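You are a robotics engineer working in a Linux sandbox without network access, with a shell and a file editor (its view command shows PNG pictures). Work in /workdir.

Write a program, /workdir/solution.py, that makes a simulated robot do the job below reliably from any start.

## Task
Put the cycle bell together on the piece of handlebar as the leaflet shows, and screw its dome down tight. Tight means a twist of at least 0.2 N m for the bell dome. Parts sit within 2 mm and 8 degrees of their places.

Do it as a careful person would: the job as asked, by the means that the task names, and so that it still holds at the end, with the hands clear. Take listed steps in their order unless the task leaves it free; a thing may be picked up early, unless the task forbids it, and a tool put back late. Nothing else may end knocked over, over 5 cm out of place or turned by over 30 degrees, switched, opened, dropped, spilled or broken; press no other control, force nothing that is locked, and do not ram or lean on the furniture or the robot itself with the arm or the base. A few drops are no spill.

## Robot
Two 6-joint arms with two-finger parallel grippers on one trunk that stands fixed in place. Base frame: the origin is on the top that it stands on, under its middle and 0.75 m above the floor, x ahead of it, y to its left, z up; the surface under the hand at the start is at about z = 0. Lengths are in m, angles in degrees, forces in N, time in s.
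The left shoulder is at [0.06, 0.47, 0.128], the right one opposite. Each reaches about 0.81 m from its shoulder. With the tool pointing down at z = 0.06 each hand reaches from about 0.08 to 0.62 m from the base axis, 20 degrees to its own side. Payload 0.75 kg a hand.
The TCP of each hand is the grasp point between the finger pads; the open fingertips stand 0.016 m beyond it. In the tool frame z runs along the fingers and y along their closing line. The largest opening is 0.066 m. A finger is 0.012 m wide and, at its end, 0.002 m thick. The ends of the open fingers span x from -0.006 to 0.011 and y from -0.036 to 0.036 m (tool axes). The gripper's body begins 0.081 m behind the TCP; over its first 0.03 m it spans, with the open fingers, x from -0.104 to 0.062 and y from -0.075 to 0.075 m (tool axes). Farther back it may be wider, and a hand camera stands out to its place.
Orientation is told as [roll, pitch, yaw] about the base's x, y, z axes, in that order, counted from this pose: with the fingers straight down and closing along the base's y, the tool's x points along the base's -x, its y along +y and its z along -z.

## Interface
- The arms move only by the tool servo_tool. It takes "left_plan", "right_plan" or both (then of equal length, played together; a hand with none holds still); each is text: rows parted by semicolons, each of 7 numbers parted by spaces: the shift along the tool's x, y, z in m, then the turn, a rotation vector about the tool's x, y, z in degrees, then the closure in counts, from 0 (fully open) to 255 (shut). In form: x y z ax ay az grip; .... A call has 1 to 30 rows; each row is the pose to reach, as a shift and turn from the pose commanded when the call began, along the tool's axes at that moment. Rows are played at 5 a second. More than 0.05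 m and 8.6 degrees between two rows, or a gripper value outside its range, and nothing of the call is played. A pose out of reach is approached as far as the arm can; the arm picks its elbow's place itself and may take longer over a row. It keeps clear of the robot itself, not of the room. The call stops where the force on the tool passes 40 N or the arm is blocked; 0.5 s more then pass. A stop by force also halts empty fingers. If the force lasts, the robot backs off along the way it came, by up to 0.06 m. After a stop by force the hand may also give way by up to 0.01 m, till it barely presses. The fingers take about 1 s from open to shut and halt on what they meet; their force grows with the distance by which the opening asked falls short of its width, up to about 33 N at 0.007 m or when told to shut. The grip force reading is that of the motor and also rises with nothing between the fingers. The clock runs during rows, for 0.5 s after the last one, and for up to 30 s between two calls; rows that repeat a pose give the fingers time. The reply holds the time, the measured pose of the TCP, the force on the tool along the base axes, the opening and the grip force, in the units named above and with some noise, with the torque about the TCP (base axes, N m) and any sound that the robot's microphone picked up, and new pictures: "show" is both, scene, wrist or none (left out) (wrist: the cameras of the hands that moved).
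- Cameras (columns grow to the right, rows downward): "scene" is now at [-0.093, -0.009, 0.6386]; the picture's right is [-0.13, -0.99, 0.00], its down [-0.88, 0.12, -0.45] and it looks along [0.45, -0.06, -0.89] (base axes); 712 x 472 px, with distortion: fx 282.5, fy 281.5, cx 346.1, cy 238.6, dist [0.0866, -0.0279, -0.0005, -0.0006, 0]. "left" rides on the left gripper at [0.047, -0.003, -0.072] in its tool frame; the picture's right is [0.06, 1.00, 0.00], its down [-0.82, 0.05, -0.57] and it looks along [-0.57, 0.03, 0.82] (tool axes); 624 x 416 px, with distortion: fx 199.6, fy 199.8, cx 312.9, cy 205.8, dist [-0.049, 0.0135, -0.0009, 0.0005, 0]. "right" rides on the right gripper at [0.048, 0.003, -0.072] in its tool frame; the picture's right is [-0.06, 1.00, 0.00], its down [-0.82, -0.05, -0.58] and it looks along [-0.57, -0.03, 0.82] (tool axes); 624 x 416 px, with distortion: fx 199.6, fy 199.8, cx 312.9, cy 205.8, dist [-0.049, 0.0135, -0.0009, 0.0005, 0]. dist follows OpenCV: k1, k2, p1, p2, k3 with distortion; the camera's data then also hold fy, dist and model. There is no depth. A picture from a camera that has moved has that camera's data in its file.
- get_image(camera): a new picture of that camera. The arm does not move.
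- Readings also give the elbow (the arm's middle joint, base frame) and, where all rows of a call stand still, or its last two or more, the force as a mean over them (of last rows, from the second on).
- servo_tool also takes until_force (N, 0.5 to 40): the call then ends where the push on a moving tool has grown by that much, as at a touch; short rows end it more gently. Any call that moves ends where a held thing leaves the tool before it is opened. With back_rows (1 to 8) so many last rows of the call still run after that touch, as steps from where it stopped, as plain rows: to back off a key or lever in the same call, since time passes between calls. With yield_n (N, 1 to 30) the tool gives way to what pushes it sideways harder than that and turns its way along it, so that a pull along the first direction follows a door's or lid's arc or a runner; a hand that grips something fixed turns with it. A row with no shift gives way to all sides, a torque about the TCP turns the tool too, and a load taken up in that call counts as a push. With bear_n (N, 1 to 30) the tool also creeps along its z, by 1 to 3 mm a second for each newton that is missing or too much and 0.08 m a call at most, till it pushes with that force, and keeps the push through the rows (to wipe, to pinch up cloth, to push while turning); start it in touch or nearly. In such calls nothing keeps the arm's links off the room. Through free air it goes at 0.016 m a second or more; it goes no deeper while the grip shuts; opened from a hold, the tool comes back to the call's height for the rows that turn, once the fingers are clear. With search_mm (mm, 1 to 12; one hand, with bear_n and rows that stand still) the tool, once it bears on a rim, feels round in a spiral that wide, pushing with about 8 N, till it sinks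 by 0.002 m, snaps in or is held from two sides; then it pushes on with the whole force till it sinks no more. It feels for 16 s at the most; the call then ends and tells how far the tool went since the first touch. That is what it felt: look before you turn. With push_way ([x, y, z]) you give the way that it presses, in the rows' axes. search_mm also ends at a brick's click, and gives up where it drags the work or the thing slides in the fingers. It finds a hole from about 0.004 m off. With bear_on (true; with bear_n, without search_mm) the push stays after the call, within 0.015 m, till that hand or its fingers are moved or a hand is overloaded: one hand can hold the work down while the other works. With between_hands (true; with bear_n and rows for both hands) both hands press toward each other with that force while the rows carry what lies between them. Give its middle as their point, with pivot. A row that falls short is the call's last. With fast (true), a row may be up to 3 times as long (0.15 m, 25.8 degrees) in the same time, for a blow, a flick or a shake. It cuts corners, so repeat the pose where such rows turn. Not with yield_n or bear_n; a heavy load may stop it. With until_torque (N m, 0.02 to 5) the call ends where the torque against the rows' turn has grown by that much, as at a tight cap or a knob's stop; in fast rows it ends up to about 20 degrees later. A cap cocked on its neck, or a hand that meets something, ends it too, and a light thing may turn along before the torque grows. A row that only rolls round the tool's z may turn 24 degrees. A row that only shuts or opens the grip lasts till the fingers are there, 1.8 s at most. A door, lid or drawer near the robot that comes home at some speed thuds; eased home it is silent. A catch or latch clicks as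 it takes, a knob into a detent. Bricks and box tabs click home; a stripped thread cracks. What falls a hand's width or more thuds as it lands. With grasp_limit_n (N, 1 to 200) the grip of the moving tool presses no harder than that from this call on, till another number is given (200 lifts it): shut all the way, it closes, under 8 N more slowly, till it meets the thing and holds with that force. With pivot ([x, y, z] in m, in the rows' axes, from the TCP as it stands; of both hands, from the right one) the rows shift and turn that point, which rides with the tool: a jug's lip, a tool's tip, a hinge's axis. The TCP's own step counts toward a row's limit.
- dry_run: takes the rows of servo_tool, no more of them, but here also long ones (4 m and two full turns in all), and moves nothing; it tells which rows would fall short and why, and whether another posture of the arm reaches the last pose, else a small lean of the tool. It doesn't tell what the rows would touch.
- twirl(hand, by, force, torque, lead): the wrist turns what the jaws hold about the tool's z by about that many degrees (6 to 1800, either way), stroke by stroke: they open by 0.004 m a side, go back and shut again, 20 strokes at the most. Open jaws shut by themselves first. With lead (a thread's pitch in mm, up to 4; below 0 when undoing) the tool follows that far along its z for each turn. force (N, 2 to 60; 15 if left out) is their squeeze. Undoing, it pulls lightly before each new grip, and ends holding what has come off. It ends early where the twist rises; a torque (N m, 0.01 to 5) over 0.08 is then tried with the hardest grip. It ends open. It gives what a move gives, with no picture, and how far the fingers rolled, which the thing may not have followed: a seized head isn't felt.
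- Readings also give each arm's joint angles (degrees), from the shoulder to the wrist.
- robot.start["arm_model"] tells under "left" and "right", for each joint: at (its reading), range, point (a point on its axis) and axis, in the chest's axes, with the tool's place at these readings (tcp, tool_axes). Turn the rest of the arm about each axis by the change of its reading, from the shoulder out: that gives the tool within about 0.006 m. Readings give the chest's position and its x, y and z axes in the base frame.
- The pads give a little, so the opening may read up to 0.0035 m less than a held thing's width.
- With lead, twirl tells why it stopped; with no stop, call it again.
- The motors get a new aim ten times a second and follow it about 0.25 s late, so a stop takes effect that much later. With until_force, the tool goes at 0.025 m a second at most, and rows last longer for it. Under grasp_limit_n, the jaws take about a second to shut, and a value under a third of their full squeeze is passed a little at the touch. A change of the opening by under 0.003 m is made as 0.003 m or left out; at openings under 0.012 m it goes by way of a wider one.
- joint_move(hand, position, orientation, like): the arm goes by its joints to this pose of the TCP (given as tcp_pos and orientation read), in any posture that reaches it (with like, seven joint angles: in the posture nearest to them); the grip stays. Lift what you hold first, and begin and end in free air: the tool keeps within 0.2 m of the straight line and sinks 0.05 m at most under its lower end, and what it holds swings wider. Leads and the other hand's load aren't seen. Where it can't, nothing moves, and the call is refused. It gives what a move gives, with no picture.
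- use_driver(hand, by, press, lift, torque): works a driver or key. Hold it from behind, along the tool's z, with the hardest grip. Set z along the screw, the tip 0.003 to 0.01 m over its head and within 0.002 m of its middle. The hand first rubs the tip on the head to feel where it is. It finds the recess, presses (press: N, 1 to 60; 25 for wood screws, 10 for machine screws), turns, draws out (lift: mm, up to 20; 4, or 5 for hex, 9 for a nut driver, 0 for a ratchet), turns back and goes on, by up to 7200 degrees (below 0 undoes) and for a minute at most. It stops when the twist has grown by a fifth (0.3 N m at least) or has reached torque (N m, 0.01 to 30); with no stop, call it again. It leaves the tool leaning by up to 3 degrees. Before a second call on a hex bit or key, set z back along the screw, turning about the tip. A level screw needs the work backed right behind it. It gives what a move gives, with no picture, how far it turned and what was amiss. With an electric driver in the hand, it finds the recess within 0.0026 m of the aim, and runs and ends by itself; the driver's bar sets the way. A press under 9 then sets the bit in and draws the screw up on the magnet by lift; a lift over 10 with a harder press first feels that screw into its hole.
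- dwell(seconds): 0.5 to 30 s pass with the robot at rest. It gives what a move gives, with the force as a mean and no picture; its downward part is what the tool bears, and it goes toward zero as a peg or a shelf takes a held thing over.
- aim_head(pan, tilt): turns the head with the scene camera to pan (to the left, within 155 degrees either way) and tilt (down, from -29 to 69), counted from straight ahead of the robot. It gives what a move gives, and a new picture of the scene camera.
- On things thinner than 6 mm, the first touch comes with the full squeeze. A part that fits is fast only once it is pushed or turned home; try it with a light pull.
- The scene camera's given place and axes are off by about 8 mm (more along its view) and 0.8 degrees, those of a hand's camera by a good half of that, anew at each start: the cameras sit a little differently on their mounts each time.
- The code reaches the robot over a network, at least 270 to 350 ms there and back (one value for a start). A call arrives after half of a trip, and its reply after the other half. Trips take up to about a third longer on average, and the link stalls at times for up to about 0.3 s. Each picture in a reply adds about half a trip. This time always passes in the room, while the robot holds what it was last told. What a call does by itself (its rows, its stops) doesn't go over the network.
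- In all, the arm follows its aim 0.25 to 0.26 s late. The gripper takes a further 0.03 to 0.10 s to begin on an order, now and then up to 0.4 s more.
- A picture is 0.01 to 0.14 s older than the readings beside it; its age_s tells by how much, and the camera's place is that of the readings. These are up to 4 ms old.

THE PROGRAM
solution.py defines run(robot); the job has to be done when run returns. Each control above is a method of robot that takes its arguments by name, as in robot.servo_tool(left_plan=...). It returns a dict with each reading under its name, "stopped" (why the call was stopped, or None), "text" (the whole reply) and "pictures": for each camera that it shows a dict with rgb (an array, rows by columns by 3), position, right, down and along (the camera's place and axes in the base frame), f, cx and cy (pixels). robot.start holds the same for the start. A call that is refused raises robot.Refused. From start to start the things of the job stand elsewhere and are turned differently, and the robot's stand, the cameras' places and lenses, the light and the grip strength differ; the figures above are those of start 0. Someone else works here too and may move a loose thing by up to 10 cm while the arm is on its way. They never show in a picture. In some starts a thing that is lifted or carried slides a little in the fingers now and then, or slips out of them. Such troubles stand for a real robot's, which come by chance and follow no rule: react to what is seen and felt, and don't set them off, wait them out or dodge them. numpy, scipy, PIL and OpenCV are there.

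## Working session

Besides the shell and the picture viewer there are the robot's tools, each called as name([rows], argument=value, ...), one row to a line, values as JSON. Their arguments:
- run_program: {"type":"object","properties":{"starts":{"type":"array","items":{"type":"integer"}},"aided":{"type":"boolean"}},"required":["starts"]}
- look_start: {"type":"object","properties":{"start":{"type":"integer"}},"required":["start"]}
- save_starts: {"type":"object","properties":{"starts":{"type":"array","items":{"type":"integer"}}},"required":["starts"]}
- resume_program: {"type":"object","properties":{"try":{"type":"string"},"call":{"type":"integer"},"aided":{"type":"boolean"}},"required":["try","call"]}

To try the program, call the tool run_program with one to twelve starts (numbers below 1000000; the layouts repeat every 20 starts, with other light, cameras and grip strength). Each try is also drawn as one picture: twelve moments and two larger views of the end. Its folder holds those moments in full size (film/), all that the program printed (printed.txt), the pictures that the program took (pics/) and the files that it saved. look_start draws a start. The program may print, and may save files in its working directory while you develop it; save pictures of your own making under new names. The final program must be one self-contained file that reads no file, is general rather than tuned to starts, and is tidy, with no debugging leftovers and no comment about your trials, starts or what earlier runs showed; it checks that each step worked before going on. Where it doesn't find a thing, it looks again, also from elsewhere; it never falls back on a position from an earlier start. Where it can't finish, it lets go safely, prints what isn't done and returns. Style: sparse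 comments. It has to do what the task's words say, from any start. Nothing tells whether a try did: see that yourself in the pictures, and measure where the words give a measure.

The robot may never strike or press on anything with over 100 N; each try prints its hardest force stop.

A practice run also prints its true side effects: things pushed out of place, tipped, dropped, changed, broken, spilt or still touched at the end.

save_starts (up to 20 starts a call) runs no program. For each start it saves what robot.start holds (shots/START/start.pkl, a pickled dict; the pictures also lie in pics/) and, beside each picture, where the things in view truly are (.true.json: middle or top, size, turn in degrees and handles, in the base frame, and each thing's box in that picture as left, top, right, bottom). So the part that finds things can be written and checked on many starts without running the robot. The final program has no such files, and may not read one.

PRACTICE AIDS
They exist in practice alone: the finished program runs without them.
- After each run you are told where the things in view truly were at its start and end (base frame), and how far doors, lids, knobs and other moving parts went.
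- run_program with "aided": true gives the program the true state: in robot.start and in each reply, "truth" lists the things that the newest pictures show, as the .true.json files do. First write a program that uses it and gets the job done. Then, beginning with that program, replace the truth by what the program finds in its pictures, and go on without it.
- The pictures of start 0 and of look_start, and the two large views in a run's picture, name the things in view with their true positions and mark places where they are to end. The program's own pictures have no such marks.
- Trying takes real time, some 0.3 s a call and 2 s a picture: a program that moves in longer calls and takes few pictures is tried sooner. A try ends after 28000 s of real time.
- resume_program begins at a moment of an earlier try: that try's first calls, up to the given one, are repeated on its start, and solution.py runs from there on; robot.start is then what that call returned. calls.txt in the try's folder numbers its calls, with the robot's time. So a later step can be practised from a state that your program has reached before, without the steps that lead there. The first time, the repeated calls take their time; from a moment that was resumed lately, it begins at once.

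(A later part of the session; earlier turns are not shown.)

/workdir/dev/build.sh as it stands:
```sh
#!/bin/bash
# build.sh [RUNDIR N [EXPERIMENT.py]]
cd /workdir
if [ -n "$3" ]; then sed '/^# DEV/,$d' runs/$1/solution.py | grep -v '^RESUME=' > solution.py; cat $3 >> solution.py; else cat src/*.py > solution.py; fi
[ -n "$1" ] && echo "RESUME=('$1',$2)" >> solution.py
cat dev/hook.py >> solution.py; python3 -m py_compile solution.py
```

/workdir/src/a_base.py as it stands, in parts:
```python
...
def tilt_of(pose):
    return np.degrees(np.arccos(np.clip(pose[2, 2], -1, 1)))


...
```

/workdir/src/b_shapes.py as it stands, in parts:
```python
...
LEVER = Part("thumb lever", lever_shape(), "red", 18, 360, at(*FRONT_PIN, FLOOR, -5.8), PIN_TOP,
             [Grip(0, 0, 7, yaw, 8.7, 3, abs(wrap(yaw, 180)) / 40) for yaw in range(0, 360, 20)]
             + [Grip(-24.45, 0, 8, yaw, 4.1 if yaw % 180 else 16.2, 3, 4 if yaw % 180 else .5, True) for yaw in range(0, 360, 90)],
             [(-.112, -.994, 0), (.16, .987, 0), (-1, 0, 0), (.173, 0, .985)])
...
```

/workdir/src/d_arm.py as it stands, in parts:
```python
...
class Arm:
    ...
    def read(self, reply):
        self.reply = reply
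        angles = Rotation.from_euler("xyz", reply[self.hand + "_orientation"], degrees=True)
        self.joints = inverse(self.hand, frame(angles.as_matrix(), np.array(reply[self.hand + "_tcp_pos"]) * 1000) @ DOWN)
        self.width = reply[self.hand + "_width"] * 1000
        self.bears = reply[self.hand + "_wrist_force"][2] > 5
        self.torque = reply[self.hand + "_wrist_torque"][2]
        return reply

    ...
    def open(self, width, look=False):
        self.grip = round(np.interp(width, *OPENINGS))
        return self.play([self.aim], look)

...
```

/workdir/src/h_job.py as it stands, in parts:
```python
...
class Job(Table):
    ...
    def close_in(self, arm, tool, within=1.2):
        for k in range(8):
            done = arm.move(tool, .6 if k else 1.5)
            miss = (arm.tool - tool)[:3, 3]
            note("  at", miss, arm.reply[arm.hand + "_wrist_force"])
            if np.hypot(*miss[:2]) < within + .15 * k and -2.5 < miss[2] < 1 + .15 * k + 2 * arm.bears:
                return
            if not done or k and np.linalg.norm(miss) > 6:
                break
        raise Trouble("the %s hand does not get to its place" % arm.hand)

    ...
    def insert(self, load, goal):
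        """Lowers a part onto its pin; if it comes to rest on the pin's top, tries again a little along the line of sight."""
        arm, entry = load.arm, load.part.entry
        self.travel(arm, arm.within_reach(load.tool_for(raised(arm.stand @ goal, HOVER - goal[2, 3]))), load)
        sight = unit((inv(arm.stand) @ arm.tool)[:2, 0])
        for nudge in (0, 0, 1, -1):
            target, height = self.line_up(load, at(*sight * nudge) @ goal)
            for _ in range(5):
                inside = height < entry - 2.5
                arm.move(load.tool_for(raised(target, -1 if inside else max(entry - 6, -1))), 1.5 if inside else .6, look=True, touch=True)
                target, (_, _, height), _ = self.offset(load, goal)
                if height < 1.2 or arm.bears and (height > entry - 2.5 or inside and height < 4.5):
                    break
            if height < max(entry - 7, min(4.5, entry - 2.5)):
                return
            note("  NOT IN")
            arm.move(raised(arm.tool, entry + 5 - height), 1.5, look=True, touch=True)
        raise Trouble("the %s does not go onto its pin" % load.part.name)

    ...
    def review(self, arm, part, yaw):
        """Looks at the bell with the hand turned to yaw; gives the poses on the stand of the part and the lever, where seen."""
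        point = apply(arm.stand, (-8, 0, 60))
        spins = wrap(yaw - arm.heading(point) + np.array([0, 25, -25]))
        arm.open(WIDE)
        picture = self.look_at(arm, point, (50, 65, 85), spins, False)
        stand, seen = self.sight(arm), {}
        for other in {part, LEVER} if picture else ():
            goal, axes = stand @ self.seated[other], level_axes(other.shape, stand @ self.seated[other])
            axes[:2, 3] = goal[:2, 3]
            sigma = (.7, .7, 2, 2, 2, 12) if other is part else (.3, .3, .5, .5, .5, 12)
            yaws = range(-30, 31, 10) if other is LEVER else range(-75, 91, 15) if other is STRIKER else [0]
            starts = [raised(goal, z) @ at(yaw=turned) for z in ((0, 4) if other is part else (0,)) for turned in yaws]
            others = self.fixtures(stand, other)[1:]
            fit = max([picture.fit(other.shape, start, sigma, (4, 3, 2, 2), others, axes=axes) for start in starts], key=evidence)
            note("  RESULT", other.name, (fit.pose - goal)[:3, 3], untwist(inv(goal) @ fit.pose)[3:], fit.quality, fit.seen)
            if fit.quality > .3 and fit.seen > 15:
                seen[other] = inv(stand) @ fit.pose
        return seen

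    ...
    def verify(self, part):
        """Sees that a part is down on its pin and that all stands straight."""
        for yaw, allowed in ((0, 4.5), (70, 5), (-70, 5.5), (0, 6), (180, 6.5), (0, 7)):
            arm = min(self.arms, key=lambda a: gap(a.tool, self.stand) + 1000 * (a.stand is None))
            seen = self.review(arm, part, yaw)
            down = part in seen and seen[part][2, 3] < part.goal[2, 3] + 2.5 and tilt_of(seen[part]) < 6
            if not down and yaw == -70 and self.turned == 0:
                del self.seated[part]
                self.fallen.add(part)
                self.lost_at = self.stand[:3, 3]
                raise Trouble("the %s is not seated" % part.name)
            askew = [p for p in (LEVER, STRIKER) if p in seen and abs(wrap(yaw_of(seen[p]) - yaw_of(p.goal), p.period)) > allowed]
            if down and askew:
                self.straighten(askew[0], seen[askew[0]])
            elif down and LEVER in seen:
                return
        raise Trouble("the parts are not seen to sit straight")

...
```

```bash
cd /workdir && cat src/c_vision.py src/c_wfind.py
```

```text
# ---------------------------------------------------------------- fitting shapes to pictures

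Fit = namedtuple("Fit", "pose quality seen information")


class Picture:
    """A picture with its lens, the camera's pose, and what is known to block the view."""

    def __init__(self, data):
        self.rgb = np.asarray(data["rgb"], np.float32)
        self.focal = np.array([data["f"], data.get("fy", data["f"])])
        self.centre = np.array([data["cx"], data["cy"]])
        self.dist = np.array(data.get("dist", np.zeros(5)), float)
        u, _, vt = np.linalg.svd(np.array([data["right"], data["down"], data["along"]]).T)
        self.camera = frame(u @ vt, np.array(data["position"]) * 1000)
        self.blocked = np.zeros(self.rgb.shape[:2], bool)

    def project(self, points):
        """Pixels of points given in the camera's frame."""
        z = np.maximum(points[..., 2], 1e-3)
        x, y = points[..., 0] / z, points[..., 1] / z
        k1, k2, p1, p2, k3 = self.dist
        r = np.minimum(x * x + y * y, 4)
        g = 1 + r * (k1 + r * (k2 + r * k3))
        bent = [x * g + 2 * p1 * x * y + p2 * (r + 2 * x * x), y * g + p1 * (r + 2 * y * y) + 2 * p2 * x * y]
        return np.stack(bent, -1) * self.focal + self.centre

    def pixels(self, points):
        return self.project(apply(inv(self.camera), points))

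    def rays(self, pixels):
        matrix = np.array([[self.focal[0], 0, self.centre[0]], [0, self.focal[1], self.centre[1]], [0, 0, 1]])
        flat = cv2.undistortPoints(np.asarray(pixels, float).reshape(-1, 1, 2), matrix, self.dist)[:, 0]
        return np.c_[flat, np.ones(len(flat))] @ self.camera[:3, :3].T

    def ground(self, pixels, z=0.):
        rays, eye = self.rays(pixels), self.camera[:3, 3]
        return eye + rays * ((z - eye[2]) / np.minimum(rays[:, 2:], -1e-3))

    def shows(self, points):
        local = apply(inv(self.camera), points)
        pixels = self.project(local)
        ok = (local[:, 2] > 15) & (abs(local[:, :2]) < 2 * local[:, 2:]).all(1)
        ok &= (pixels > 4).all(1) & (pixels < np.array(self.blocked.shape[::-1]) - 5).all(1)
        ok[ok] = ~self.blocked[tuple(np.round(pixels[ok, ::-1]).astype(int).T)]
        return ok

    def block_fingers(self, mount, width):
        mask = np.zeros(self.blocked.shape, np.uint8)
        for side in (-1, 1):
            edge = self.project(apply(inv(mount), finger_corners(width, side)[[0, 1, 2, 3, 4, 5, 7]]))
            far = self.centre[0] + side * 900
            rest = [[edge[-1, 0], 900], [far, 900], [far, edge[0, 1] - 25], edge[0] + [side * 60, -8]]
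            cv2.fillPoly(mask, [np.round(np.r_[edge, rest]).astype(np.int32)], 1)
        self.blocked = cv2.dilate(mask, cv2.getStructuringElement(cv2.MORPH_ELLIPSE, (5, 5))) > 0

    def outline(self, shape, pose, others=()):
        """The visible edge samples of a shape: indices, pixels and outward normals."""
        eye = self.camera[:3, 3]
        i, along, across = shape.visible(apply(inv(pose), eye))
        points = apply(pose, shape.points[i])
        ok = self.shows(points)
        for other, place in others:
            ok[ok] = ~other.hides(apply(inv(place), eye), apply(inv(place), points[ok]), shrink=-1.)
        i = i[ok]
        pixels, ahead, beside = [self.pixels(apply(pose, shape.points[i] + .1 * d)) for d in (0, along[ok], across[ok])]
        normals = unit(ahead - pixels)[:, ::-1] * [1, -1]
        return i, pixels, normals * np.sign((normals * (beside - pixels)).sum(1))[:, None]

    def contrast(self, shape, i, pixels, normals, reach):
        """Each sample's edge strength at offsets along its normal."""
        offsets = np.arange(-reach - 1.5, reach + 1.6, .5)
        grid = pixels[:, None] + offsets[:, None] * normals[:, None]
        along = (normals[:, ::-1] * [-.8, .8])[:, None]
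        colours = sum(cv2.remap(self.rgb, (grid + k * along).astype(np.float32), None, cv2.INTER_CUBIC,
                                borderMode=cv2.BORDER_REPLICATE) for k in (-1, 0, 1)) / 3
        v = (colours * shape.cue[i, None]).sum(2)
        step = (v[:, :-4] + v[:, 1:-3] - v[:, 3:-1] - v[:, 4:]) / 2
        return offsets[2:-2], np.where(shape.signed[i, None] > 0, step, abs(step))

    def match(self, shape, pose, reach, others=()):
        """Edges found near those of a shape: indices, pixels, normals and weights (0 where none is found)."""
        i, pixels, normals = self.outline(shape, pose, others)
        if not len(i):
            return i, pixels, normals, np.zeros(0)
        offsets, step = self.contrast(shape, i, pixels, normals, reach)
        inner = step[:, 1:-1]
        peak = (inner >= step[:, :-2]) & (inner > step[:, 2:]) & (inner > 4)
        best = np.where(peak, np.sqrt(abs(inner)) / (1 + (offsets[1:-1] / reach) ** 2), 0).argmax(1)
        rows = np.arange(len(i))
        a, b, c = [step[rows, best + k] for k in range(3)]
        shift = (offsets[best + 1] + .25 * (a - c) / np.minimum(a - 2 * b + c, -1e-6)) * peak[rows, best]
        return i, pixels + shift[:, None] * normals, normals, shape.weight[i] * b * b / (b * b + 100) * peak[rows, best]

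    def best_shift(self, shape, pose, reach, others=()):
        """The shift in pixels at which a shape's outline agrees best with the picture, and how well."""
        i, pixels, normals = self.outline(shape, pose, others)
        if len(i) < 12:
            return np.zeros(2), 0.
        offsets, step = self.contrast(shape, i, pixels, normals, int(reach * 1.5))
        shifts = np.mgrid[-reach:reach + 1, -reach:reach + 1].reshape(2, -1).T
        k = np.clip(np.round((shifts @ normals.T - offsets[0]) * 2).astype(int), 0, len(offsets) - 1)
        score = np.tanh(cv2.dilate(step, np.ones((1, 3))) / 15)[np.arange(len(i)), k] @ shape.weight[i] / shape.weight[i].sum()
        return shifts[score.argmax()], score.max()

    def lined_up(self, shape, pose, reach, others=()):
        """The pose moved level to where the shape's outline agrees best with the picture, and how well it does."""
        for within in (reach, reach // 3 + 1):
            shift, score = self.best_shift(shape, pose, within, others)
            point = apply(pose, shape.middle)
            pose = frame(None, self.ground(self.pixels(point) + shift, point[2])[0] - point) @ pose
        return pose, score

    def fit(self, shape, guess, sigma, reaches=(4, 3, 2, 2), others=(), start=None, axes=None):
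        """The pose that fits the edges best, given a guess and its spread (or covariance) along its own or the given axes."""
        axes = guess if axes is None else axes
        local = inv(axes) @ guess
        x = np.zeros(6) if start is None else untwist(inv(axes) @ start @ inv(local))
        prior = np.linalg.inv(sigma if np.ndim(sigma) == 2 else np.diag(np.square(sigma)))
        for reach in reaches:
            i, pixels, normals, weights = self.match(shape, axes @ twist(x) @ local, reach, others)
            if np.count_nonzero(weights) < 8:
                return Fit(guess, 0., 0., np.zeros((6, 6)))

            def misses(v):
                return ((self.pixels(apply(axes @ twist(v) @ local, shape.points[i])) - pixels) * normals).sum(1)

            slopes = np.array([(misses(x + .01 * e) - misses(x)) / .01 for e in np.eye(6)]).T
            for _ in range(3):
                miss = misses(x)
                weighted = slopes.T * weights / (1 + (5 * miss / reach) ** 2)
                x = x - np.linalg.solve(weighted @ slopes + prior, weighted @ miss + prior @ x)
        seen = shape.weight[i].sum()
        return Fit(axes @ twist(x) @ local, weights @ (abs(misses(x)) < .8) / seen, seen, weighted @ slopes)


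# ---------------------------------------------------------------- finding things

CELL = 2.
GRID = np.moveaxis(np.mgrid[-80:720:CELL, -440:440:CELL], 0, -1)
# What a fallen part may lie on: its height, and its half size about the stand's middle.
SUPPORTS = (0, None), (3.8, (30, 74)), (FLOOR + 2, (30, 30))
ROBOT = [(MAST, at()), (MAST_FOOT, at()), (SHOULDER, at(60, 470)), (SHOULDER, at(60, -470))]


def ramp(v, low, high):
    return np.clip((v - low) / (high - low), 0, 1).astype(np.float32)


def cells(points):
    return np.round((points[..., 1::-1] - GRID[0, 0, ::-1]) / CELL).astype(np.int32)


def average(values, polygon, yaw=0.):
    """The mean of a map over a polygon laid on each of its cells."""
    corners = (polygon @ turn(z=yaw)[:2, :2].T)[:, ::-1] / CELL
    r = int(abs(corners).max()) + 1
    kernel = cv2.fillPoly(np.zeros((2 * r + 1, 2 * r + 1), np.float32), [np.round(corners + r).astype(np.int32)], 1)
    return cv2.filter2D(values, -1, kernel / kernel.sum(), borderType=cv2.BORDER_CONSTANT)


class TopView:
    """A picture laid flat at the height z, as maps of how each place differs in colour from the wood."""

    def __init__(self, picture, z=0.):
        self.picture, self.z, self.eye = picture, z, picture.camera[:3, 3]
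        points = np.dstack([GRID, np.full(GRID.shape[:2], z)])
        self.free = picture.shows(points.reshape(-1, 3)).reshape(GRID.shape[:2])
        self.free &= np.linalg.norm(points - self.eye, axis=2) < 3 * (self.eye[2] - z)
        logs = np.log(cv2.remap(picture.rgb, picture.pixels(points).astype(np.float32), None, cv2.INTER_LINEAR) + 6)
        self.hide(ROBOT)
        warm = self.free & (logs[..., 0] - logs[..., 2] > .5) & (logs[..., 0] - logs[..., 1] < .6)
        logs -= np.median(logs[warm], 0) if warm.sum() > 500 else np.log([130, 98, 65])
        light, red, blue = logs.mean(2), logs[..., 0] - logs[..., 1], logs @ [-.5, -.5, 1]
        around = cv2.medianBlur(np.uint8(255 * ramp(light, -2, 2)), 41) / 255 * 4 - 2
        self.maps = {"red": ramp(red, .08, .2) * ramp(logs @ [1, -2, 1], .25, .55), "blue": ramp(blue, .6, .9), "vivid": ramp(blue, 1.05, 1.4),
                     "pale": ramp(blue, .12, .28) * ramp(-blue, -.85, -.6) * ramp(light, -.6, -.2),
                     "white": ramp(blue, .12, .28) * ramp(light, 0, .4),
                     "wood": ramp(-np.hypot(red, blue), -.22, -.1),
                     "dark": ramp(around - light, .3, .8) * ramp(-red, -.15, -.03) * ramp(-blue, -.9, -.7),
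                     "brass": ramp(-blue, .05, .2) * ramp(-red, -.2, -.1) * ramp(light - around, -.5, -.1)}

    def hide(self, things, margin=3):
        mask = np.zeros(self.free.shape, np.uint8)
        for shape, pose in things:
            for _, _, corners in shape.solids:
                view = apply(pose, corners) - self.eye
                shadow = self.eye + view * np.minimum((self.z - self.eye[2]) / np.minimum(view[:, 2:], -1e-3), 8)
                hull = cv2.convexHull(cells(shadow))
                cv2.polylines(cv2.fillConvexPoly(mask, hull, 1), [hull], True, 1, margin)
        self.free &= mask == 0

    def __getitem__(self, colour):
        return self.maps[colour] * self.free

    def peaks(self, score, least, apart, most):
        score, found = score * self.free, []
        while len(found) < most and score.max() > least:
            found.append((GRID[np.unravel_index(score.argmax(), score.shape)], score.max()))
            score[np.linalg.norm(GRID - found[-1][0], axis=2) < apart] = 0
        return found

    def leaflet(self):
        """The leaflet's front edge: a long white band with wood before it."""
        found = []
        for yaw in range(-30, 31, 2):
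            white = average(self["white"], box(2, 16, -210, 210), yaw)
            score = white - average(self["white"], box(-16, -2, -210, 210), yaw) + white * average(self["wood"], box(-40, -4, -210, 210), yaw)
            found += [(value, at(*spot, 0, yaw)) for spot, value in self.peaks(score, .8, 0, 1)]
        return max(found, key=lambda f: f[0])[1] if found else None

    def stand(self):
        fits = []
        for spot, _ in self.peaks(average(self["blue"], box(-28, 28, -72, 72)), .15, 80, 2):
            fits.append(search(self.picture, STAND, [at(*spot, 0, yaw) for yaw in range(-40, 41, 5)], 36))
        return max(fits, key=lambda f: f.quality, default=None)

    def spots(self, part, fallen=False):
        """Places where the colours suit a part, with how well they do."""
        score = average(self[part.colour], circle(part.radius))
        if part is STRIKER:
            dark = average(self["dark"], circle(10))
            score = 4 * np.sqrt(abs(score * dark)) * average(self["wood"], circle(40))
            if fallen:
                score = np.maximum(score, dark - average(self["dark"], circle(28)))
        elif part is BRIDGE and fallen:
            score = np.maximum(average(self["vivid"], circle(8)), score - average(self["blue"], circle(20)))
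        elif part.colour == "pale":
            score = 1.8 * (score - average(self["pale"], circle(part.radius * 1.5)))
        return self.peaks(score * (2 if part is LEVER else 1), .1, 1.5 * part.radius + 10, 4 + 2 * fallen)

    def fits(self, part, others, stand=None):
        """A part fitted at each place that has its colours, with a mark for how likely it is there.
        With the stand's pose given, the part is one that fell: it may lie tipped, or on the stand."""
        found = []
        for spot, colour in self.spots(part, stand is not None):
            fits = lying(self.picture, part, np.r_[spot, self.z], others, stand)
            fit = max(fits, key=evidence)
            found.append((fit.quality * min(1, colour / .7) * min(1, fit.seen / 35), part, fit))
        return found


def evidence(fit):
    return fit.seen * (fit.quality - .2)


def level_axes(shape, pose):
    return frame(None, apply(pose, shape.middle))


def search(picture, shape, guesses, spread, others=()):
    """The best fit of a shape that lies within spread of one of a series of turned guesses."""
    distance = np.linalg.norm(apply(guesses[0], shape.middle) - picture.camera[:3, 3])
    reach = int(np.clip(spread * picture.focal[0] / distance, 3, 30))
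    starts, scores = zip(*[picture.lined_up(shape, guess, reach, others) for guess in guesses])
    scores = np.array(scores)
    # Each peak over the turns gets its chance, and so do the turns next to the highest.
    peaks = scores + .1 * (scores >= np.maximum(np.roll(scores, 1), np.roll(scores, -1)))
    fits = [picture.fit(shape, starts[k], (15, 15, .3, .1, .1, 10), (3, 2, 2, 2), others, axes=level_axes(shape, starts[k]))
            for k in np.argsort(-peaks)[:5]]
    return max(fits, key=lambda f: f.quality)


def lying(picture, part, point, others, stand=None):
    """Fits of a part that is seen toward a point: upright on the table or, given the stand, in each way that it may lie."""
    fits = []
    for level, reach in SUPPORTS if stand is not None else SUPPORTS[:1]:
        for rest in part.rests if stand is not None else part.rests[:1]:
            spot = picture.ground(picture.pixels(point), level + part.centre(rest)[2])[0]
            if reach is None or (abs(apply(inv(stand), spot)[:2]) < reach).all():
                fits.append(search(picture, part.shape, [at(*spot[:2], level) @ pose for pose in part.headings(rest, 8)], 16, others))
    return fits


def identify(pictures, part, point, others, stand):
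    """The pose of a fallen part that suits several pictures best: resting flat or, if much likelier, leaning on something."""
    found = []
    for k, first in enumerate(pictures):
        for start in lying(first, part, point, others, stand):
            for sigma, trust in (((3, 3, 1, .5, .5, 5), 1.), ((3, 3, 4, 15, 15, 8), .8)):
                pose, spread, fits = start.pose, np.diag(np.square(sigma)), []
                for picture in pictures[k:] + pictures[:k]:
                    fits.append(picture.fit(part.shape, pose, spread, (5, 4, 3, 2, 2), others, axes=level_axes(part.shape, pose)))
                    pose = fits[-1].pose
                    spread = np.linalg.inv(np.linalg.inv(spread) + fits[-1].information) + np.diag([1, 1, 1, 1, 1, 1.])
                found.append((trust * sum(map(evidence, fits)), min(f.quality for f in fits), pose))
    return max(found, key=lambda f: f[0])[1:]


def survey(picture, parts, leaflet, others, fallen=(), stand=None):
    """Where a picture shows the parts: marks and poses for each, the likeliest first."""
    view = TopView(picture, 6.)
    view.hide([(LEAFLET, leaflet)])
    fits = [f for part in parts if part in fallen for f in view.fits(part, others, stand)]
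    view.hide(others)
    fits += [f for part in parts if part not in fallen for f in view.fits(part, others)]
    found, taken = {part: [] for part in parts}, []
    for mark, part, fit in sorted(fits, key=lambda f: -f[0]):
        middle = part.centre(fit.pose)
        if mark > .15 and all(np.linalg.norm(middle - place) > .8 * max(radius, part.radius) for place, radius in taken):
            if not found[part]:
                taken.append((middle, part.radius))
            found[part].append((mark, fit.pose))
    return found
```

```bash
cd /workdir && ls runs | tail -20; grep -n "TROUBLE\|=====" runs/021_start156/notes.txt | head -40
```

```text
017_start132
017_start133
017_start136
018_start143
018_start146
018_start147
018_start149
019_start149
020_start149
021_start140
021_start141
021_start142
021_start144
021_start145
021_start148
021_start151
021_start154
021_start156
021_start159
022_start156
1:[0] ===== find_stand
2:[3] ===== assemble thumb lever
60:[44] TROUBLE the thumb lever is not seated
61:[46] ===== assemble thumb lever
96:[74] ===== assemble gear wheel
134:[108] ===== assemble gear bridge
166:[130] ===== assemble striker
201:[153] ===== assemble dome
230:[176] ===== screw
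250:[232] ===== verify dome
254:[234] ===== retire
```

```bash
cd /workdir && sed -n 1,95p runs/021_start156/notes.txt | cut -c1-200 | grep -v "   sight\|calib"
```

```text
[0] ===== find_stand
[3] ===== assemble thumb lever
[4]   sees thumb lever 0.64 [520.41 -72.64   0.  ] 22.98 0.00 moved inf
[4]   sees gear wheel 0.72 [378.94 156.85  -0.  ] -0.04 0.00 moved inf
[4]   sees gear bridge 0.61 [ 305.41 -235.03    0.  ] 135.49 0.00 moved inf
[4]   sees striker 0.46 [ 172.03 -176.53    0.  ] -170.94 0.00 moved inf
[4]   sees dome 0.61 [146.65 -62.7   -0.  ] -0.40 0.00 moved inf
[4]   sees striker rest 0.90 [ 344.6  -341.12   -0.  ] 90.34 0.00 moved inf
[4]  plan right final 2.76 (0, 0, 7, 180, 8.7, 3, 0.0, False) lean 12 open 22.70 costs 1.03 0.73 [ 363.69 -126.36]
[12]   stand [ 374.88 -120.71] -2.13 offsets [-0.    0.36 -0.42 -0.48 -0.53 -0.61] base [-3.69 -1.6 ]
[15]   sees thumb lever 0.76 [509.2  -70.56   0.  ] 22.60 0.00 moved 3.78
[15]   sees gear wheel 0.85 [375.94 159.65  -0.01] 0.49 0.00 moved 4.91
[15]   sees gear bridge 0.94 [ 295.32 -221.7    -0.03] 133.14 0.00 moved 9.85
[15]  plan right final 1.54 (0, 0, 7, 180, 8.7, 3, 0.0, False) lean 12 open 22.70 costs 0.81 0.72 [ 355.82 -122.  ]
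[17]   refit [ 0.18 -0.24 -0.06] -0.05 0.84 at [509.38 -70.81  -0.05]
[18]   refit [ 0.04  0.05 -0.46] -0.13 0.77 at [509.42 -70.76  -0.52]
[19]   at [-0.17 -1.21 -0.67] [-5.5, -4.9, 0.0]
[20]   at [ 0.92  1.19 -0.15] [-1.2, -0.8, -0.6]
[21]   at [ 0.12  0.5  -2.26] [4.3, 4.5, 0.1]
[23]    held [ 0.08 -0.18  0.49  0.29 -0.71  0.56] 0.66 loose [-0.01 -0.18  0.69  0.3  -0.78  0.59] 0.65
[23]   width 7.70 30.90 miss [ 1.29 -0.15 -3.1 ]
[24]    held [-0.11 -0.06  0.05 -0.08  0.48  0.1 ] 0.54 loose [ 0.   -0.11 -0.78 -0.07  5.64 -0.04] 0.61
[25]    held [-0.11 -0.04 -0.09 -0.03  0.45 -0.12] 0.60 loose [-0.03 -0.08 -0.86 -0.06  3.89 -0.22] 0.65
[25]   offset [-0.03  0.44 46.33] [-0.12 -0.2   0.25] over entry 29.33 [0.5, 0.4, 1.6]
[26]    held [-0.14 -0.04 -0.09 -0.04  0.48 -0.19] 0.56 loose [-0.1  -0.1  -0.6  -0.17  4.19 -0.28] 0.61
[26]   offset [ 0.61 -1.02 24.02] [ 0.14 -0.07  0.24] over entry 7.02 [0.1, 0.5, 1.7]
[27]    held [-0.16 -0.04 -0.05 -0.05  0.56 -0.23] 0.58 loose [-0.13 -0.05 -0.67  0.1   4.22 -0.23] 0.62
[27]   offset [ 0.66 -2.49 20.66] [-0.34 -0.07 -0.32] over entry 3.66 [-1.5, -1.5, 1.0]
[28]    held [-0.16 -0.05 -0.13 -0.03  0.36 -0.29] 0.55 loose [-0.14 -0.06 -0.7  -0.01  5.   -0.22] 0.59
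[28]   offset [ 0.2  -0.11 18.69] [-0.27  0.2   0.06] over entry 1.69 [-2.6, -3.2, -0.6]
[29]    held [-0.19 -0.02  0.16 -0.01 -0.07 -0.19] 0.61 loose [-0.37 -0.03  0.54 -0.07 -0.12 -0.18] 0.61
[29]   offset [ 0.01  0.45 10.2 ] [ 0.14  0.41 -0.21] over entry -6.80 [0.4, 0.1, 1.9]
[30]    held [-0.22 -0.01  0.09 -0.01  0.07 -0.27] 0.54 loose [ -0.02   0.08   1.21   0.01 -11.6    0.19] 0.55
[30]   offset [-0.16  0.47  4.62] [ 0.16 -0.27  0.21] over entry -12.38 [-4.5, -3.0, 17.9]
[31]    held [-0.15 -0.02 -0.03  0.   -0.19 -0.32] 0.54 loose [  0.1    0.1    0.82   0.14 -11.49   0.2 ] 0.55
[31]   offset [-0.01  0.51  4.83] [ 0.57 -0.17 -0.09] over entry -12.17 [-6.7, -5.4, 21.4]
[32]    held [-0.15 -0.   -0.03 -0.01 -0.18 -0.35] 0.53 loose [-0.07  0.01 -1.21  0.48  5.63 -0.25] 0.53
[32]   offset [0.01 0.52 4.81] [ 0.49 -0.46  0.02] over entry -12.19 [-8.9, -8.2, 27.8]
[33]    held [-0.24 -0.02  0.06 -0.02  0.06 -0.52] 0.53 loose [  0.07   0.08   1.    -0.19 -12.58  -0.11] 0.53
[33]   offset [0.02 0.59 4.69] [ 0.51 -0.57  0.19] over entry -12.31 [-15.5, -18.4, 28.1]
[39]   RESULT thumb lever [-0.25  0.25  3.32] [-0.07 -1.94 -0.39] 0.69 170.25
[41]   RESULT thumb lever [ 0.05 -0.39  3.02] [ 0.56 -1.82  0.54] 0.65 178.95
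[44]   RESULT thumb lever [-0.03  0.62  2.7 ] [-0.93 -2.23 -1.34] 0.62 185.14
[44] TROUBLE the thumb lever is not seated
[46] ===== assemble thumb lever
[49]   sees thumb lever 0.34 [ 325.7  -115.41   26.5 ] 170.43 90.00 moved inf
[51]   sees thumb lever 0.44 [ 355.23 -123.51   48.03] -6.66 0.01 moved 30.62
[51]   sees gear wheel 0.86 [378.03 152.31  -0.02] -0.47 0.00 moved 7.63
[51]   sees dome 0.40 [148.31 -56.97  -0.02] 0.33 0.00 moved 9.68
[53]   examined 2 0.63 [ 355.6  -122.39   47.43] -7.74 0.62 47.38
[53]  plan right final 1.08 (0, 0, 7, 180, 8.7, 3, 0.0, False) lean 0 open 22.70 costs 0.84 0.24 [ 355.82 -122.  ]
[55]   refit [ 0.04 -0.09 -0.71] -0.99 0.80 at [ 355.64 -122.48   46.72]
[56]   refit [ 0.01 -0.17 -0.07] -0.14 0.75 at [ 355.64 -122.65   46.65]
[57]   at [-0.46  0.34 -0.27] [0.1, 0.7, 2.2]
[59]    held [-0.04 -0.07  0.31  0.43 -0.49  0.89] 0.54 loose [-0.08 -0.07  0.44  0.44 -0.98  0.89] 0.55
[59]   width 7.70 31.00 miss [ 0.37 -0.06 -0.16]
[60]    held [-0.22 -0.04 -0.08  0.05  0.99 -0.3 ] 0.64 loose [-0.13  0.   -0.75  0.7   3.14 -0.4 ] 0.70
[61]    held [-0.22  0.   -0.17  0.16  1.21 -7.86] 0.70 loose [ 0.06  0.03 -0.96  0.4   2.82 -7.97] 0.69
[61]   offset [ 1.15  0.89 44.59] [ 0.17 -0.08  7.83] over entry 27.59 [0.3, 1.9, 1.6]
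[62]    held [-0.26 -0.   -0.15  0.04  1.41 -7.95] 0.74 loose [-0.03  0.   -0.8   0.09  3.   -8.09] 0.75
[62]   offset [ 0.18 -0.16 44.09] [-0.17 -0.13  0.15] over entry 27.09 [1.6, 1.3, -0.9]
[63]    held [-0.23 -0.01 -0.14  0.07  1.27 -8.06] 0.74 loose [-0.05 -0.   -0.76  0.15  2.8  -8.19] 0.75
[63]   offset [ 0.06 -0.18 24.61] [-0.21  0.13 -0.16] over entry 7.61 [0.9, 0.1, 2.7]
[64]    held [-0.23  0.01 -0.08  0.01  1.12 -8.1 ] 0.75 loose [-0.07  0.   -0.74 -0.09  2.74 -8.26] 0.76
[64]   offset [-0.07  0.   22.28] [-0.08  0.19 -0.14] over entry 5.28 [2.7, 4.0, 0.0]
[65]    held [-0.42 -0.04  0.    0.05  1.3  -8.25] 0.69 loose [-0.31 -0.05 -0.55 -0.03  3.01 -8.39] 0.72
[65]   offset [-0.84 -0.1  10.37] [0.12 0.01 0.51] over entry -6.63 [0.7, 0.4, 1.0]
[66]    held [-0.17  0.01 -0.    0.09  0.66 -8.25] 0.56 loose [-0.11 -0.   -0.43  0.03  1.82 -8.44] 0.58
[66]   offset [-0.3  -0.03  0.21] [0.16 0.62 0.01] over entry -16.79 [-2.4, -1.6, 8.2]
[72]   RESULT thumb lever [-0.36  0.22  2.6 ] [ 0.98 -1.9   1.84] 0.69 170.25
[74]   RESULT thumb lever [ 0.18 -0.19  0.95] [ 0.89 -2.33  2.72] 0.67 183.15
```

```bash
cd /workdir && python3 - <<'E'
import re
p='src/h_job.py'; s=open(p).read()
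s=s.replace("if not done or k and np.linalg.norm(miss) > 6:","if not done or k and (np.hypot(*miss[:2]) > 5 or arm.bears and miss[2] > 5):")
s=s.replace("if height < 1.2 or arm.bears and (height > entry - 2.5 or inside and height < 4.5):","if height < 1.2 or arm.push > 12 and inside or arm.bears and (height > entry - 2.5 or inside and height < 4.5):")
s=s.replace("sigma = (.7, .7, 2, 2, 2, 12) if other is part else (.3, .3, .5, .5, .5, 12)","sigma = (.7, .7, 2, 3, 4, 12) if other is part else (.3, .3, .5, .5, .5, 12)")
s=s.replace("""            down = part in seen and seen[part][2, 3] < part.goal[2, 3] + 2.5 and tilt_of(seen[part]) < 6
""","""            # Till the bridge is on, the lever lies tipped on its pin.
            high, tipped = (4.5, 9) if part is LEVER else (2.5, 6)
            down = part in seen and seen[part][2, 3] < part.goal[2, 3] + high and tilt_of(seen[part]) < tipped
""")
s=s.replace("sigma = (.7, .7, 2, 3, 4, 12) if other is part else","sigma = (.7, .7, 2, 2, 4 if part is LEVER else 2, 12) if other is part else")
open(p,'w').write(s)
p='src/d_arm.py'; s=open(p).read()
s=s.replace("""        self.bears = reply[self.hand + "_wrist_force"][2] > 5
""","""        self.push = reply[self.hand + "_wrist_force"][2]
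        self.bears = self.push > 5
""")
open(p,'w').write(s)
E
dev/build.sh
```

```text
(no output)
```

run_program(starts=[160,162,164,165,167,170,172,173,175,177,178,179], aided=true)

```text
start 160: the program ran to its end; ended at 644 s after 253 calls; force stops 0; side effects: none; picture: runs/023_start160/film.png
truly, at the start (base frame, m): red thumb lever middle [0.385, 0.186, 0.008], turned -175.0 degrees; cream gear wheel middle [0.201, 0.15, 0.005], turned 69.0 degrees; blue gear bridge middle [0.416, -0.118, 0.003], turned -88.0 degrees; bell striker middle [0.354, -0.156, 0.011], turned -21.0 degrees; bell dome middle [0.306, 0.148, 0.015], turned -46.0 degrees; striker rest middle [0.335, -0.23, 0.01], turned -90.0 degrees; bell leaflet middle [0.644, -0.035, 0.133], turned -92.0 degrees; scrap tray middle [0.37, 0.52, 0.013], turned -90.0 degrees
truly, at the end (base frame, m): red thumb lever middle [0.351, -0.023, 0.054], turned -86.0 degrees; bell dome middle [0.375, -0.02, 0.068], turned -71.0 degrees; striker rest middle [0.335, -0.23, 0.01], turned -90.0 degrees; scrap tray middle [0.37, 0.52, 0.013], turned -90.0 degrees; new seal middle [0.28, 0.6, 0.007], turned -90.0 degrees; cracked seal middle [0.465, 0.59, 0.007], turned -90.0 degrees
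Trouble: the gear wheel has moved.
The bell is together; its dome took a twist of 0.47 N m.
calls 253 pics 122 t 644.3 cpu 50

start 162: the program ran to its end; ended at 547 s after 218 calls; force stops 0; side effects: none; picture: runs/023_start162/film.png
truly, at the start (base frame, m): red thumb lever middle [0.184, 0.078, 0.008], turned 133.0 degrees; cream gear wheel middle [0.404, 0.088, 0.005], turned -111.0 degrees; blue gear bridge middle [0.253, -0.1, 0.003], turned -110.0 degrees; bell striker middle [0.344, 0.172, 0.011], turned 21.0 degrees; bell dome middle [0.331, -0.267, 0.015], turned 38.0 degrees; bell leaflet middle [0.531, 0.069, 0.133], turned -91.0 degrees; striker rest middle [0.285, -0.18, 0.01], turned -90.0 degrees
truly, at the end (base frame, m): red thumb lever middle [0.301, 0.027, 0.054], turned -87.0 degrees; bell dome middle [0.325, 0.03, 0.068], turned 65.0 degrees; scrap tray middle [0.32, 0.57, 0.013], turned -90.0 degrees; striker rest middle [0.285, -0.18, 0.01], turned -90.0 degrees; cracked seal middle [0.415, 0.64, 0.007], turned -90.0 degrees; new seal middle [0.23, 0.65, 0.007], turned -90.0 degrees; bell leaflet middle [0.531, 0.069, 0.133], turned -91.0 degrees
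The bell is together; its dome took a twist of 0.47 N m.
calls 218 pics 89 t 546.8 cpu 44

start 164: the program ran to its end; ended at 592 s after 228 calls; force stops 0; side effects: none; picture: runs/023_start164/film.png
truly, at the start (base frame, m): red thumb lever middle [0.274, 0.089, 0.008], turned 63.0 degrees; cream gear wheel middle [0.481, -0.018, 0.005], turned 26.0 degrees; blue gear bridge middle [0.441, -0.083, 0.003], turned -78.0 degrees; bell striker middle [0.485, 0.083, 0.011], turned 27.0 degrees; bell dome middle [0.214, -0.071, 0.015], turned 37.0 degrees; striker rest middle [0.335, -0.18, 0.01], turned -90.0 degrees; bell leaflet middle [0.644, 0.005, 0.133], turned -90.0 degrees
truly, at the end (base frame, m): red thumb lever middle [0.351, 0.027, 0.054], turned -88.0 degrees; bell dome middle [0.375, 0.03, 0.068], turned -5.0 degrees; striker rest middle [0.335, -0.18, 0.01], turned -90.0 degrees; scrap tray middle [0.37, 0.57, 0.013], turned -90.0 degrees; new seal middle [0.28, 0.65, 0.007], turned -90.0 degrees; cracked seal middle [0.465, 0.64, 0.007], turned -90.0 degrees
The bell is together; its dome took a twist of 0.46 N m.
calls 228 pics 99 t 591.4 cpu 44

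start 165: the program ran to its end; ended at 687 s after 255 calls; force stops 0; side effects: none; picture: runs/023_start165/film.png
truly, at the start (base frame, m): red thumb lever middle [0.407, 0.059, 0.008], turned -5.0 degrees; cream gear wheel middle [0.24, 0.069, 0.005], turned -100.0 degrees; blue gear bridge middle [0.362, -0.058, 0.003], turned -71.0 degrees; bell striker middle [0.423, -0.075, 0.011], turned -3.0 degrees; bell dome middle [0.134, 0.086, 0.015], turned -131.0 degrees; striker rest middle [0.285, -0.18, 0.01], turned -90.0 degrees; bell leaflet middle [0.566, -0.062, 0.133], turned -91.0 degrees
truly, at the end (base frame, m): red thumb lever middle [0.301, 0.027, 0.054], turned -87.0 degrees; bell dome middle [0.325, 0.03, 0.068], turned -108.0 degrees; scrap tray middle [0.32, 0.57, 0.013], turned -90.0 degrees; striker rest middle [0.285, -0.18, 0.01], turned -90.0 degrees; cracked seal middle [0.415, 0.64, 0.007], turned -90.0 degrees; new seal middle [0.23, 0.65, 0.007], turned -90.0 degrees; bell leaflet middle [0.566, -0.062, 0.133], turned -91.0 degrees
Trouble: the gear wheel sits badly in the fingers.
The bell is together; its dome took a twist of 0.49 N m.
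calls 255 pics 105 t 687.0 cpu 69

start 167: the program ran to its end; ended at 585 s after 212 calls; force stops 0; side effects: none; picture: runs/023_start167/film.png
truly, at the start (base frame, m): red thumb lever middle [0.448, 0.25, 0.008], turned -163.0 degrees; cream gear wheel middle [0.256, 0.14, 0.005], turned 74.0 degrees; blue gear bridge middle [0.462, -0.124, 0.003], turned -80.0 degrees; bell striker middle [0.391, -0.257, 0.011], turned -129.0 degrees; bell dome middle [0.276, -0.029, 0.015], turned -173.0 degrees; striker rest middle [0.335, -0.18, 0.01], turned -90.0 degrees; bell leaflet middle [0.629, -0.026, 0.133], turned -92.0 degrees
truly, at the end (base frame, m): red thumb lever middle [0.351, 0.027, 0.054], turned -90.0 degrees; bell dome middle [0.375, 0.03, 0.068], turned -175.0 degrees; striker rest middle [0.335, -0.18, 0.01], turned -90.0 degrees; scrap tray middle [0.37, 0.57, 0.013], turned -90.0 degrees; new seal middle [0.28, 0.65, 0.007], turned -90.0 degrees; cracked seal middle [0.465, 0.64, 0.007], turned -90.0 degrees
The bell is together; its dome took a twist of 0.49 N m.
calls 212 pics 95 t 585.2 cpu 45

start 170: the program ran to its end; ended at 609 s after 224 calls; force stops 0; side effects: none; picture: runs/023_start170/film.png
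truly, at the start (base frame, m): red thumb lever middle [0.188, -0.147, 0.008], turned 41.0 degrees; cream gear wheel middle [0.275, 0.183, 0.005], turned -119.0 degrees; blue gear bridge middle [0.242, -0.107, 0.003], turned -71.0 degrees; bell striker middle [0.284, -0.038, 0.011], turned 38.0 degrees; bell dome middle [0.015, -0.151, 0.015], turned 100.0 degrees; bell leaflet middle [0.449, -0.011, 0.133], turned -90.0 degrees; striker rest middle [0.185, -0.23, 0.01], turned -90.0 degrees
truly, at the end (base frame, m): red thumb lever middle [0.201, -0.023, 0.054], turned -89.0 degrees; bell dome middle [0.225, -0.02, 0.068], turned 58.0 degrees; scrap tray middle [0.22, 0.52, 0.013], turned -90.0 degrees; striker rest middle [0.185, -0.23, 0.01], turned -90.0 degrees; cracked seal middle [0.315, 0.59, 0.007], turned -90.0 degrees; new seal middle [0.13, 0.6, 0.007], turned -90.0 degrees; pump leaflet middle [0.488, 0.71, 0.133], turned -90.0 degrees; bell leaflet middle [0.449, -0.011, 0.133], turned -90.0 degrees
The bell is together; its dome took a twist of 0.46 N m.
calls 224 pics 95 t 608.9 cpu 51

start 172: the program ran to its end; ended at 559 s after 210 calls; force stops 0; side effects: none; picture: runs/023_start172/film.png
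truly, at the start (base frame, m): red thumb lever middle [0.215, -0.029, 0.008], turned 91.0 degrees; cream gear wheel middle [0.39, -0.005, 0.005], turned 101.0 degrees; blue gear bridge middle [0.267, -0.139, 0.003], turned -63.0 degrees; bell striker middle [0.395, -0.083, 0.011], turned -66.0 degrees; bell dome middle [0.402, 0.09, 0.015], turned -25.0 degrees; striker rest middle [0.285, -0.23, 0.01], turned -90.0 degrees; bell leaflet middle [0.589, -0.02, 0.133], turned -90.0 degrees
truly, at the end (base frame, m): red thumb lever middle [0.301, -0.023, 0.054], turned -87.0 degrees; bell dome middle [0.325, -0.02, 0.068], turned 77.0 degrees; scrap tray middle [0.32, 0.52, 0.013], turned -90.0 degrees; striker rest middle [0.285, -0.23, 0.01], turned -90.0 degrees; cracked seal middle [0.415, 0.59, 0.007], turned -90.0 degrees; new seal middle [0.23, 0.6, 0.007], turned -90.0 degrees; bell leaflet middle [0.589, -0.02, 0.133], turned -90.0 degrees; pump leaflet middle [0.588, 0.71, 0.133], turned -90.0 degrees
The bell is together; its dome took a twist of 0.65 N m.
calls 210 pics 94 t 558.7 cpu 49

start 173: the program ran to its end; ended at 571 s after 211 calls; force stops 0; side effects: none; picture: runs/023_start173/film.png
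truly, at the start (base frame, m): red thumb lever middle [0.159, 0.106, 0.008], turned 138.0 degrees; cream gear wheel middle [0.444, -0.174, 0.005], turned 77.0 degrees; blue gear bridge middle [0.389, 0.03, 0.003], turned -108.0 degrees; bell striker middle [0.417, 0.165, 0.011], turned -159.0 degrees; bell dome middle [0.255, -0.043, 0.015], turned 49.0 degrees; striker rest middle [0.285, -0.18, 0.01], turned -90.0 degrees; bell leaflet middle [0.591, 0.036, 0.133], turned -88.0 degrees; scrap tray middle [0.32, 0.57, 0.013], turned -90.0 degrees
truly, at the end (base frame, m): red thumb lever middle [0.301, 0.027, 0.054], turned -88.0 degrees; bell dome middle [0.325, 0.03, 0.068], turned 13.0 degrees; scrap tray middle [0.32, 0.57, 0.013], turned -90.0 degrees; striker rest middle [0.285, -0.18, 0.01], turned -90.0 degrees; cracked seal middle [0.415, 0.64, 0.007], turned -90.0 degrees; new seal middle [0.23, 0.65, 0.007], turned -90.0 degrees; bell leaflet middle [0.591, 0.036, 0.133], turned -88.0 degrees
The bell is together; its dome took a twist of 0.65 N m.
calls 211 pics 92 t 571.0 cpu 48

start 175: the program ran to its end; ended at 606 s after 229 calls; force stops 0; side effects: none; picture: runs/023_start175/film.png
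truly, at the start (base frame, m): red thumb lever middle [0.197, 0.239, 0.008], turned 91.0 degrees; cream gear wheel middle [0.376, 0.108, 0.005], turned -125.0 degrees; blue gear bridge middle [0.302, -0.082, 0.003], turned -53.0 degrees; bell striker middle [0.237, -0.066, 0.011], turned -18.0 degrees; bell dome middle [0.205, 0.065, 0.015], turned -12.0 degrees; striker rest middle [0.285, -0.18, 0.01], turned -90.0 degrees; bell leaflet middle [0.529, 0.094, 0.133], turned -89.0 degrees; scrap tray middle [0.32, 0.57, 0.013], turned -90.0 degrees
truly, at the end (base frame, m): red thumb lever middle [0.301, 0.027, 0.054], turned -88.0 degrees; bell dome middle [0.325, 0.03, 0.068], turned -23.0 degrees; scrap tray middle [0.32, 0.57, 0.013], turned -90.0 degrees; striker rest middle [0.285, -0.18, 0.01], turned -90.0 degrees; bell leaflet middle [0.529, 0.094, 0.133], turned -89.0 degrees; cracked seal middle [0.415, 0.64, 0.007], turned -90.0 degrees; new seal middle [0.23, 0.65, 0.007], turned -90.0 degrees
Trouble: the gear bridge has moved.
The bell is together; its dome took a twist of 0.50 N m.
calls 229 pics 107 t 605.6 cpu 51

start 177: the program ran to its end; ended at 588 s after 222 calls; force stops 0; side effects: none; picture: runs/023_start177/film.png
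truly, at the start (base frame, m): red thumb lever middle [0.295, 0.053, 0.008], turned 45.0 degrees; cream gear wheel middle [0.402, 0.064, 0.005], turned -6.0 degrees; blue gear bridge middle [0.38, -0.158, 0.003], turned -61.0 degrees; bell striker middle [0.31, 0.123, 0.011], turned -73.0 degrees; bell dome middle [0.265, -0.042, 0.015], turned 156.0 degrees; striker rest middle [0.335, -0.23, 0.01], turned -90.0 degrees; bell leaflet middle [0.595, -0.141, 0.133], turned -102.0 degrees; scrap tray middle [0.37, 0.52, 0.013], turned -90.0 degrees
truly, at the end (base frame, m): red thumb lever middle [0.351, -0.023, 0.054], turned -86.0 degrees; cream gear wheel middle [0.375, -0.035, 0.051], turned 25.0 degrees; blue gear bridge middle [0.365, -0.029, 0.06], turned -34.0 degrees; bell striker middle [0.375, -0.02, 0.06], turned 90.0 degrees; bell dome middle [0.375, -0.02, 0.068], turned 137.0 degrees; striker rest middle [0.335, -0.23, 0.01], turned -90.0 degrees; scrap tray middle [0.37, 0.52, 0.013], turned -90.0 degrees; new seal middle [0.28, 0.6, 0.007], turned -90.0 degrees; cracked seal middle [0.465, 0.59, 0.007], turned -90.0 degrees; bell leaflet middle [0.595, -0.141, 0.133], turned -102.0 degrees
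Trouble: the thumb lever has moved.
The bell is together; its dome took a twist of 0.59 N m.
calls 222 pics 95 t 588.0 cpu 53

start 178: the program ran to its end; ended at 611 s after 233 calls; force stops 0; side effects: none; picture: runs/023_start178/film.png
truly, at the start (base frame, m): red thumb lever middle [0.346, -0.048, 0.008], turned 93.0 degrees; cream gear wheel middle [0.237, -0.126, 0.005], turned 178.0 degrees; blue gear bridge middle [0.215, -0.076, 0.003], turned -42.0 degrees; bell striker middle [0.166, 0.066, 0.011], turned 144.0 degrees; bell dome middle [0.092, -0.154, 0.015], turned 158.0 degrees; bell leaflet middle [0.498, 0.048, 0.133], turned -95.0 degrees; striker rest middle [0.235, -0.18, 0.01], turned -90.0 degrees
truly, at the end (base frame, m): red thumb lever middle [0.251, 0.027, 0.054], turned -89.0 degrees; bell dome middle [0.275, 0.03, 0.068], turned 138.0 degrees; scrap tray middle [0.27, 0.57, 0.013], turned -90.0 degrees; striker rest middle [0.235, -0.18, 0.01], turned -90.0 degrees; cracked seal middle [0.365, 0.64, 0.007], turned -90.0 degrees; bell leaflet middle [0.498, 0.048, 0.133], turned -95.0 degrees; new seal middle [0.18, 0.65, 0.007], turned -90.0 degrees
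Trouble: the left camera does not show the stand.
The bell is together; its dome took a twist of 0.44 N m.
calls 233 pics 109 t 610.6 cpu 50

start 179: the program ran to its end; ended at 640 s after 234 calls; force stops 0; side effects: none; picture: runs/023_start179/film.png
truly, at the start (base frame, m): red thumb lever middle [0.316, 0.211, 0.008], turned -61.0 degrees; cream gear wheel middle [0.063, 0.082, 0.005], turned -28.0 degrees; blue gear bridge middle [0.217, -0.094, 0.003], turned -45.0 degrees; bell striker middle [0.37, -0.141, 0.011], turned 34.0 degrees; bell dome middle [0.164, 0.213, 0.015], turned 149.0 degrees; bell leaflet middle [0.467, 0.108, 0.133], turned -91.0 degrees; striker rest middle [0.185, -0.18, 0.01], turned -90.0 degrees; scrap tray middle [0.22, 0.57, 0.013], turned -90.0 degrees
truly, at the end (base frame, m): red thumb lever middle [0.201, 0.027, 0.054], turned -89.0 degrees; bell dome middle [0.225, 0.03, 0.068], turned 124.0 degrees; scrap tray middle [0.22, 0.57, 0.013], turned -90.0 degrees; bell leaflet middle [0.467, 0.108, 0.133], turned -91.0 degrees; striker rest middle [0.185, -0.18, 0.01], turned -90.0 degrees; cracked seal middle [0.315, 0.64, 0.007], turned -90.0 degrees; new seal middle [0.13, 0.65, 0.007], turned -90.0 degrees; pump leaflet middle [0.488, 0.76, 0.133], turned -90.0 degrees
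Trouble: the striker has moved.
The bell is together; its dome took a twist of 0.55 N m.
calls 234 pics 96 t 639.3 cpu 55
```

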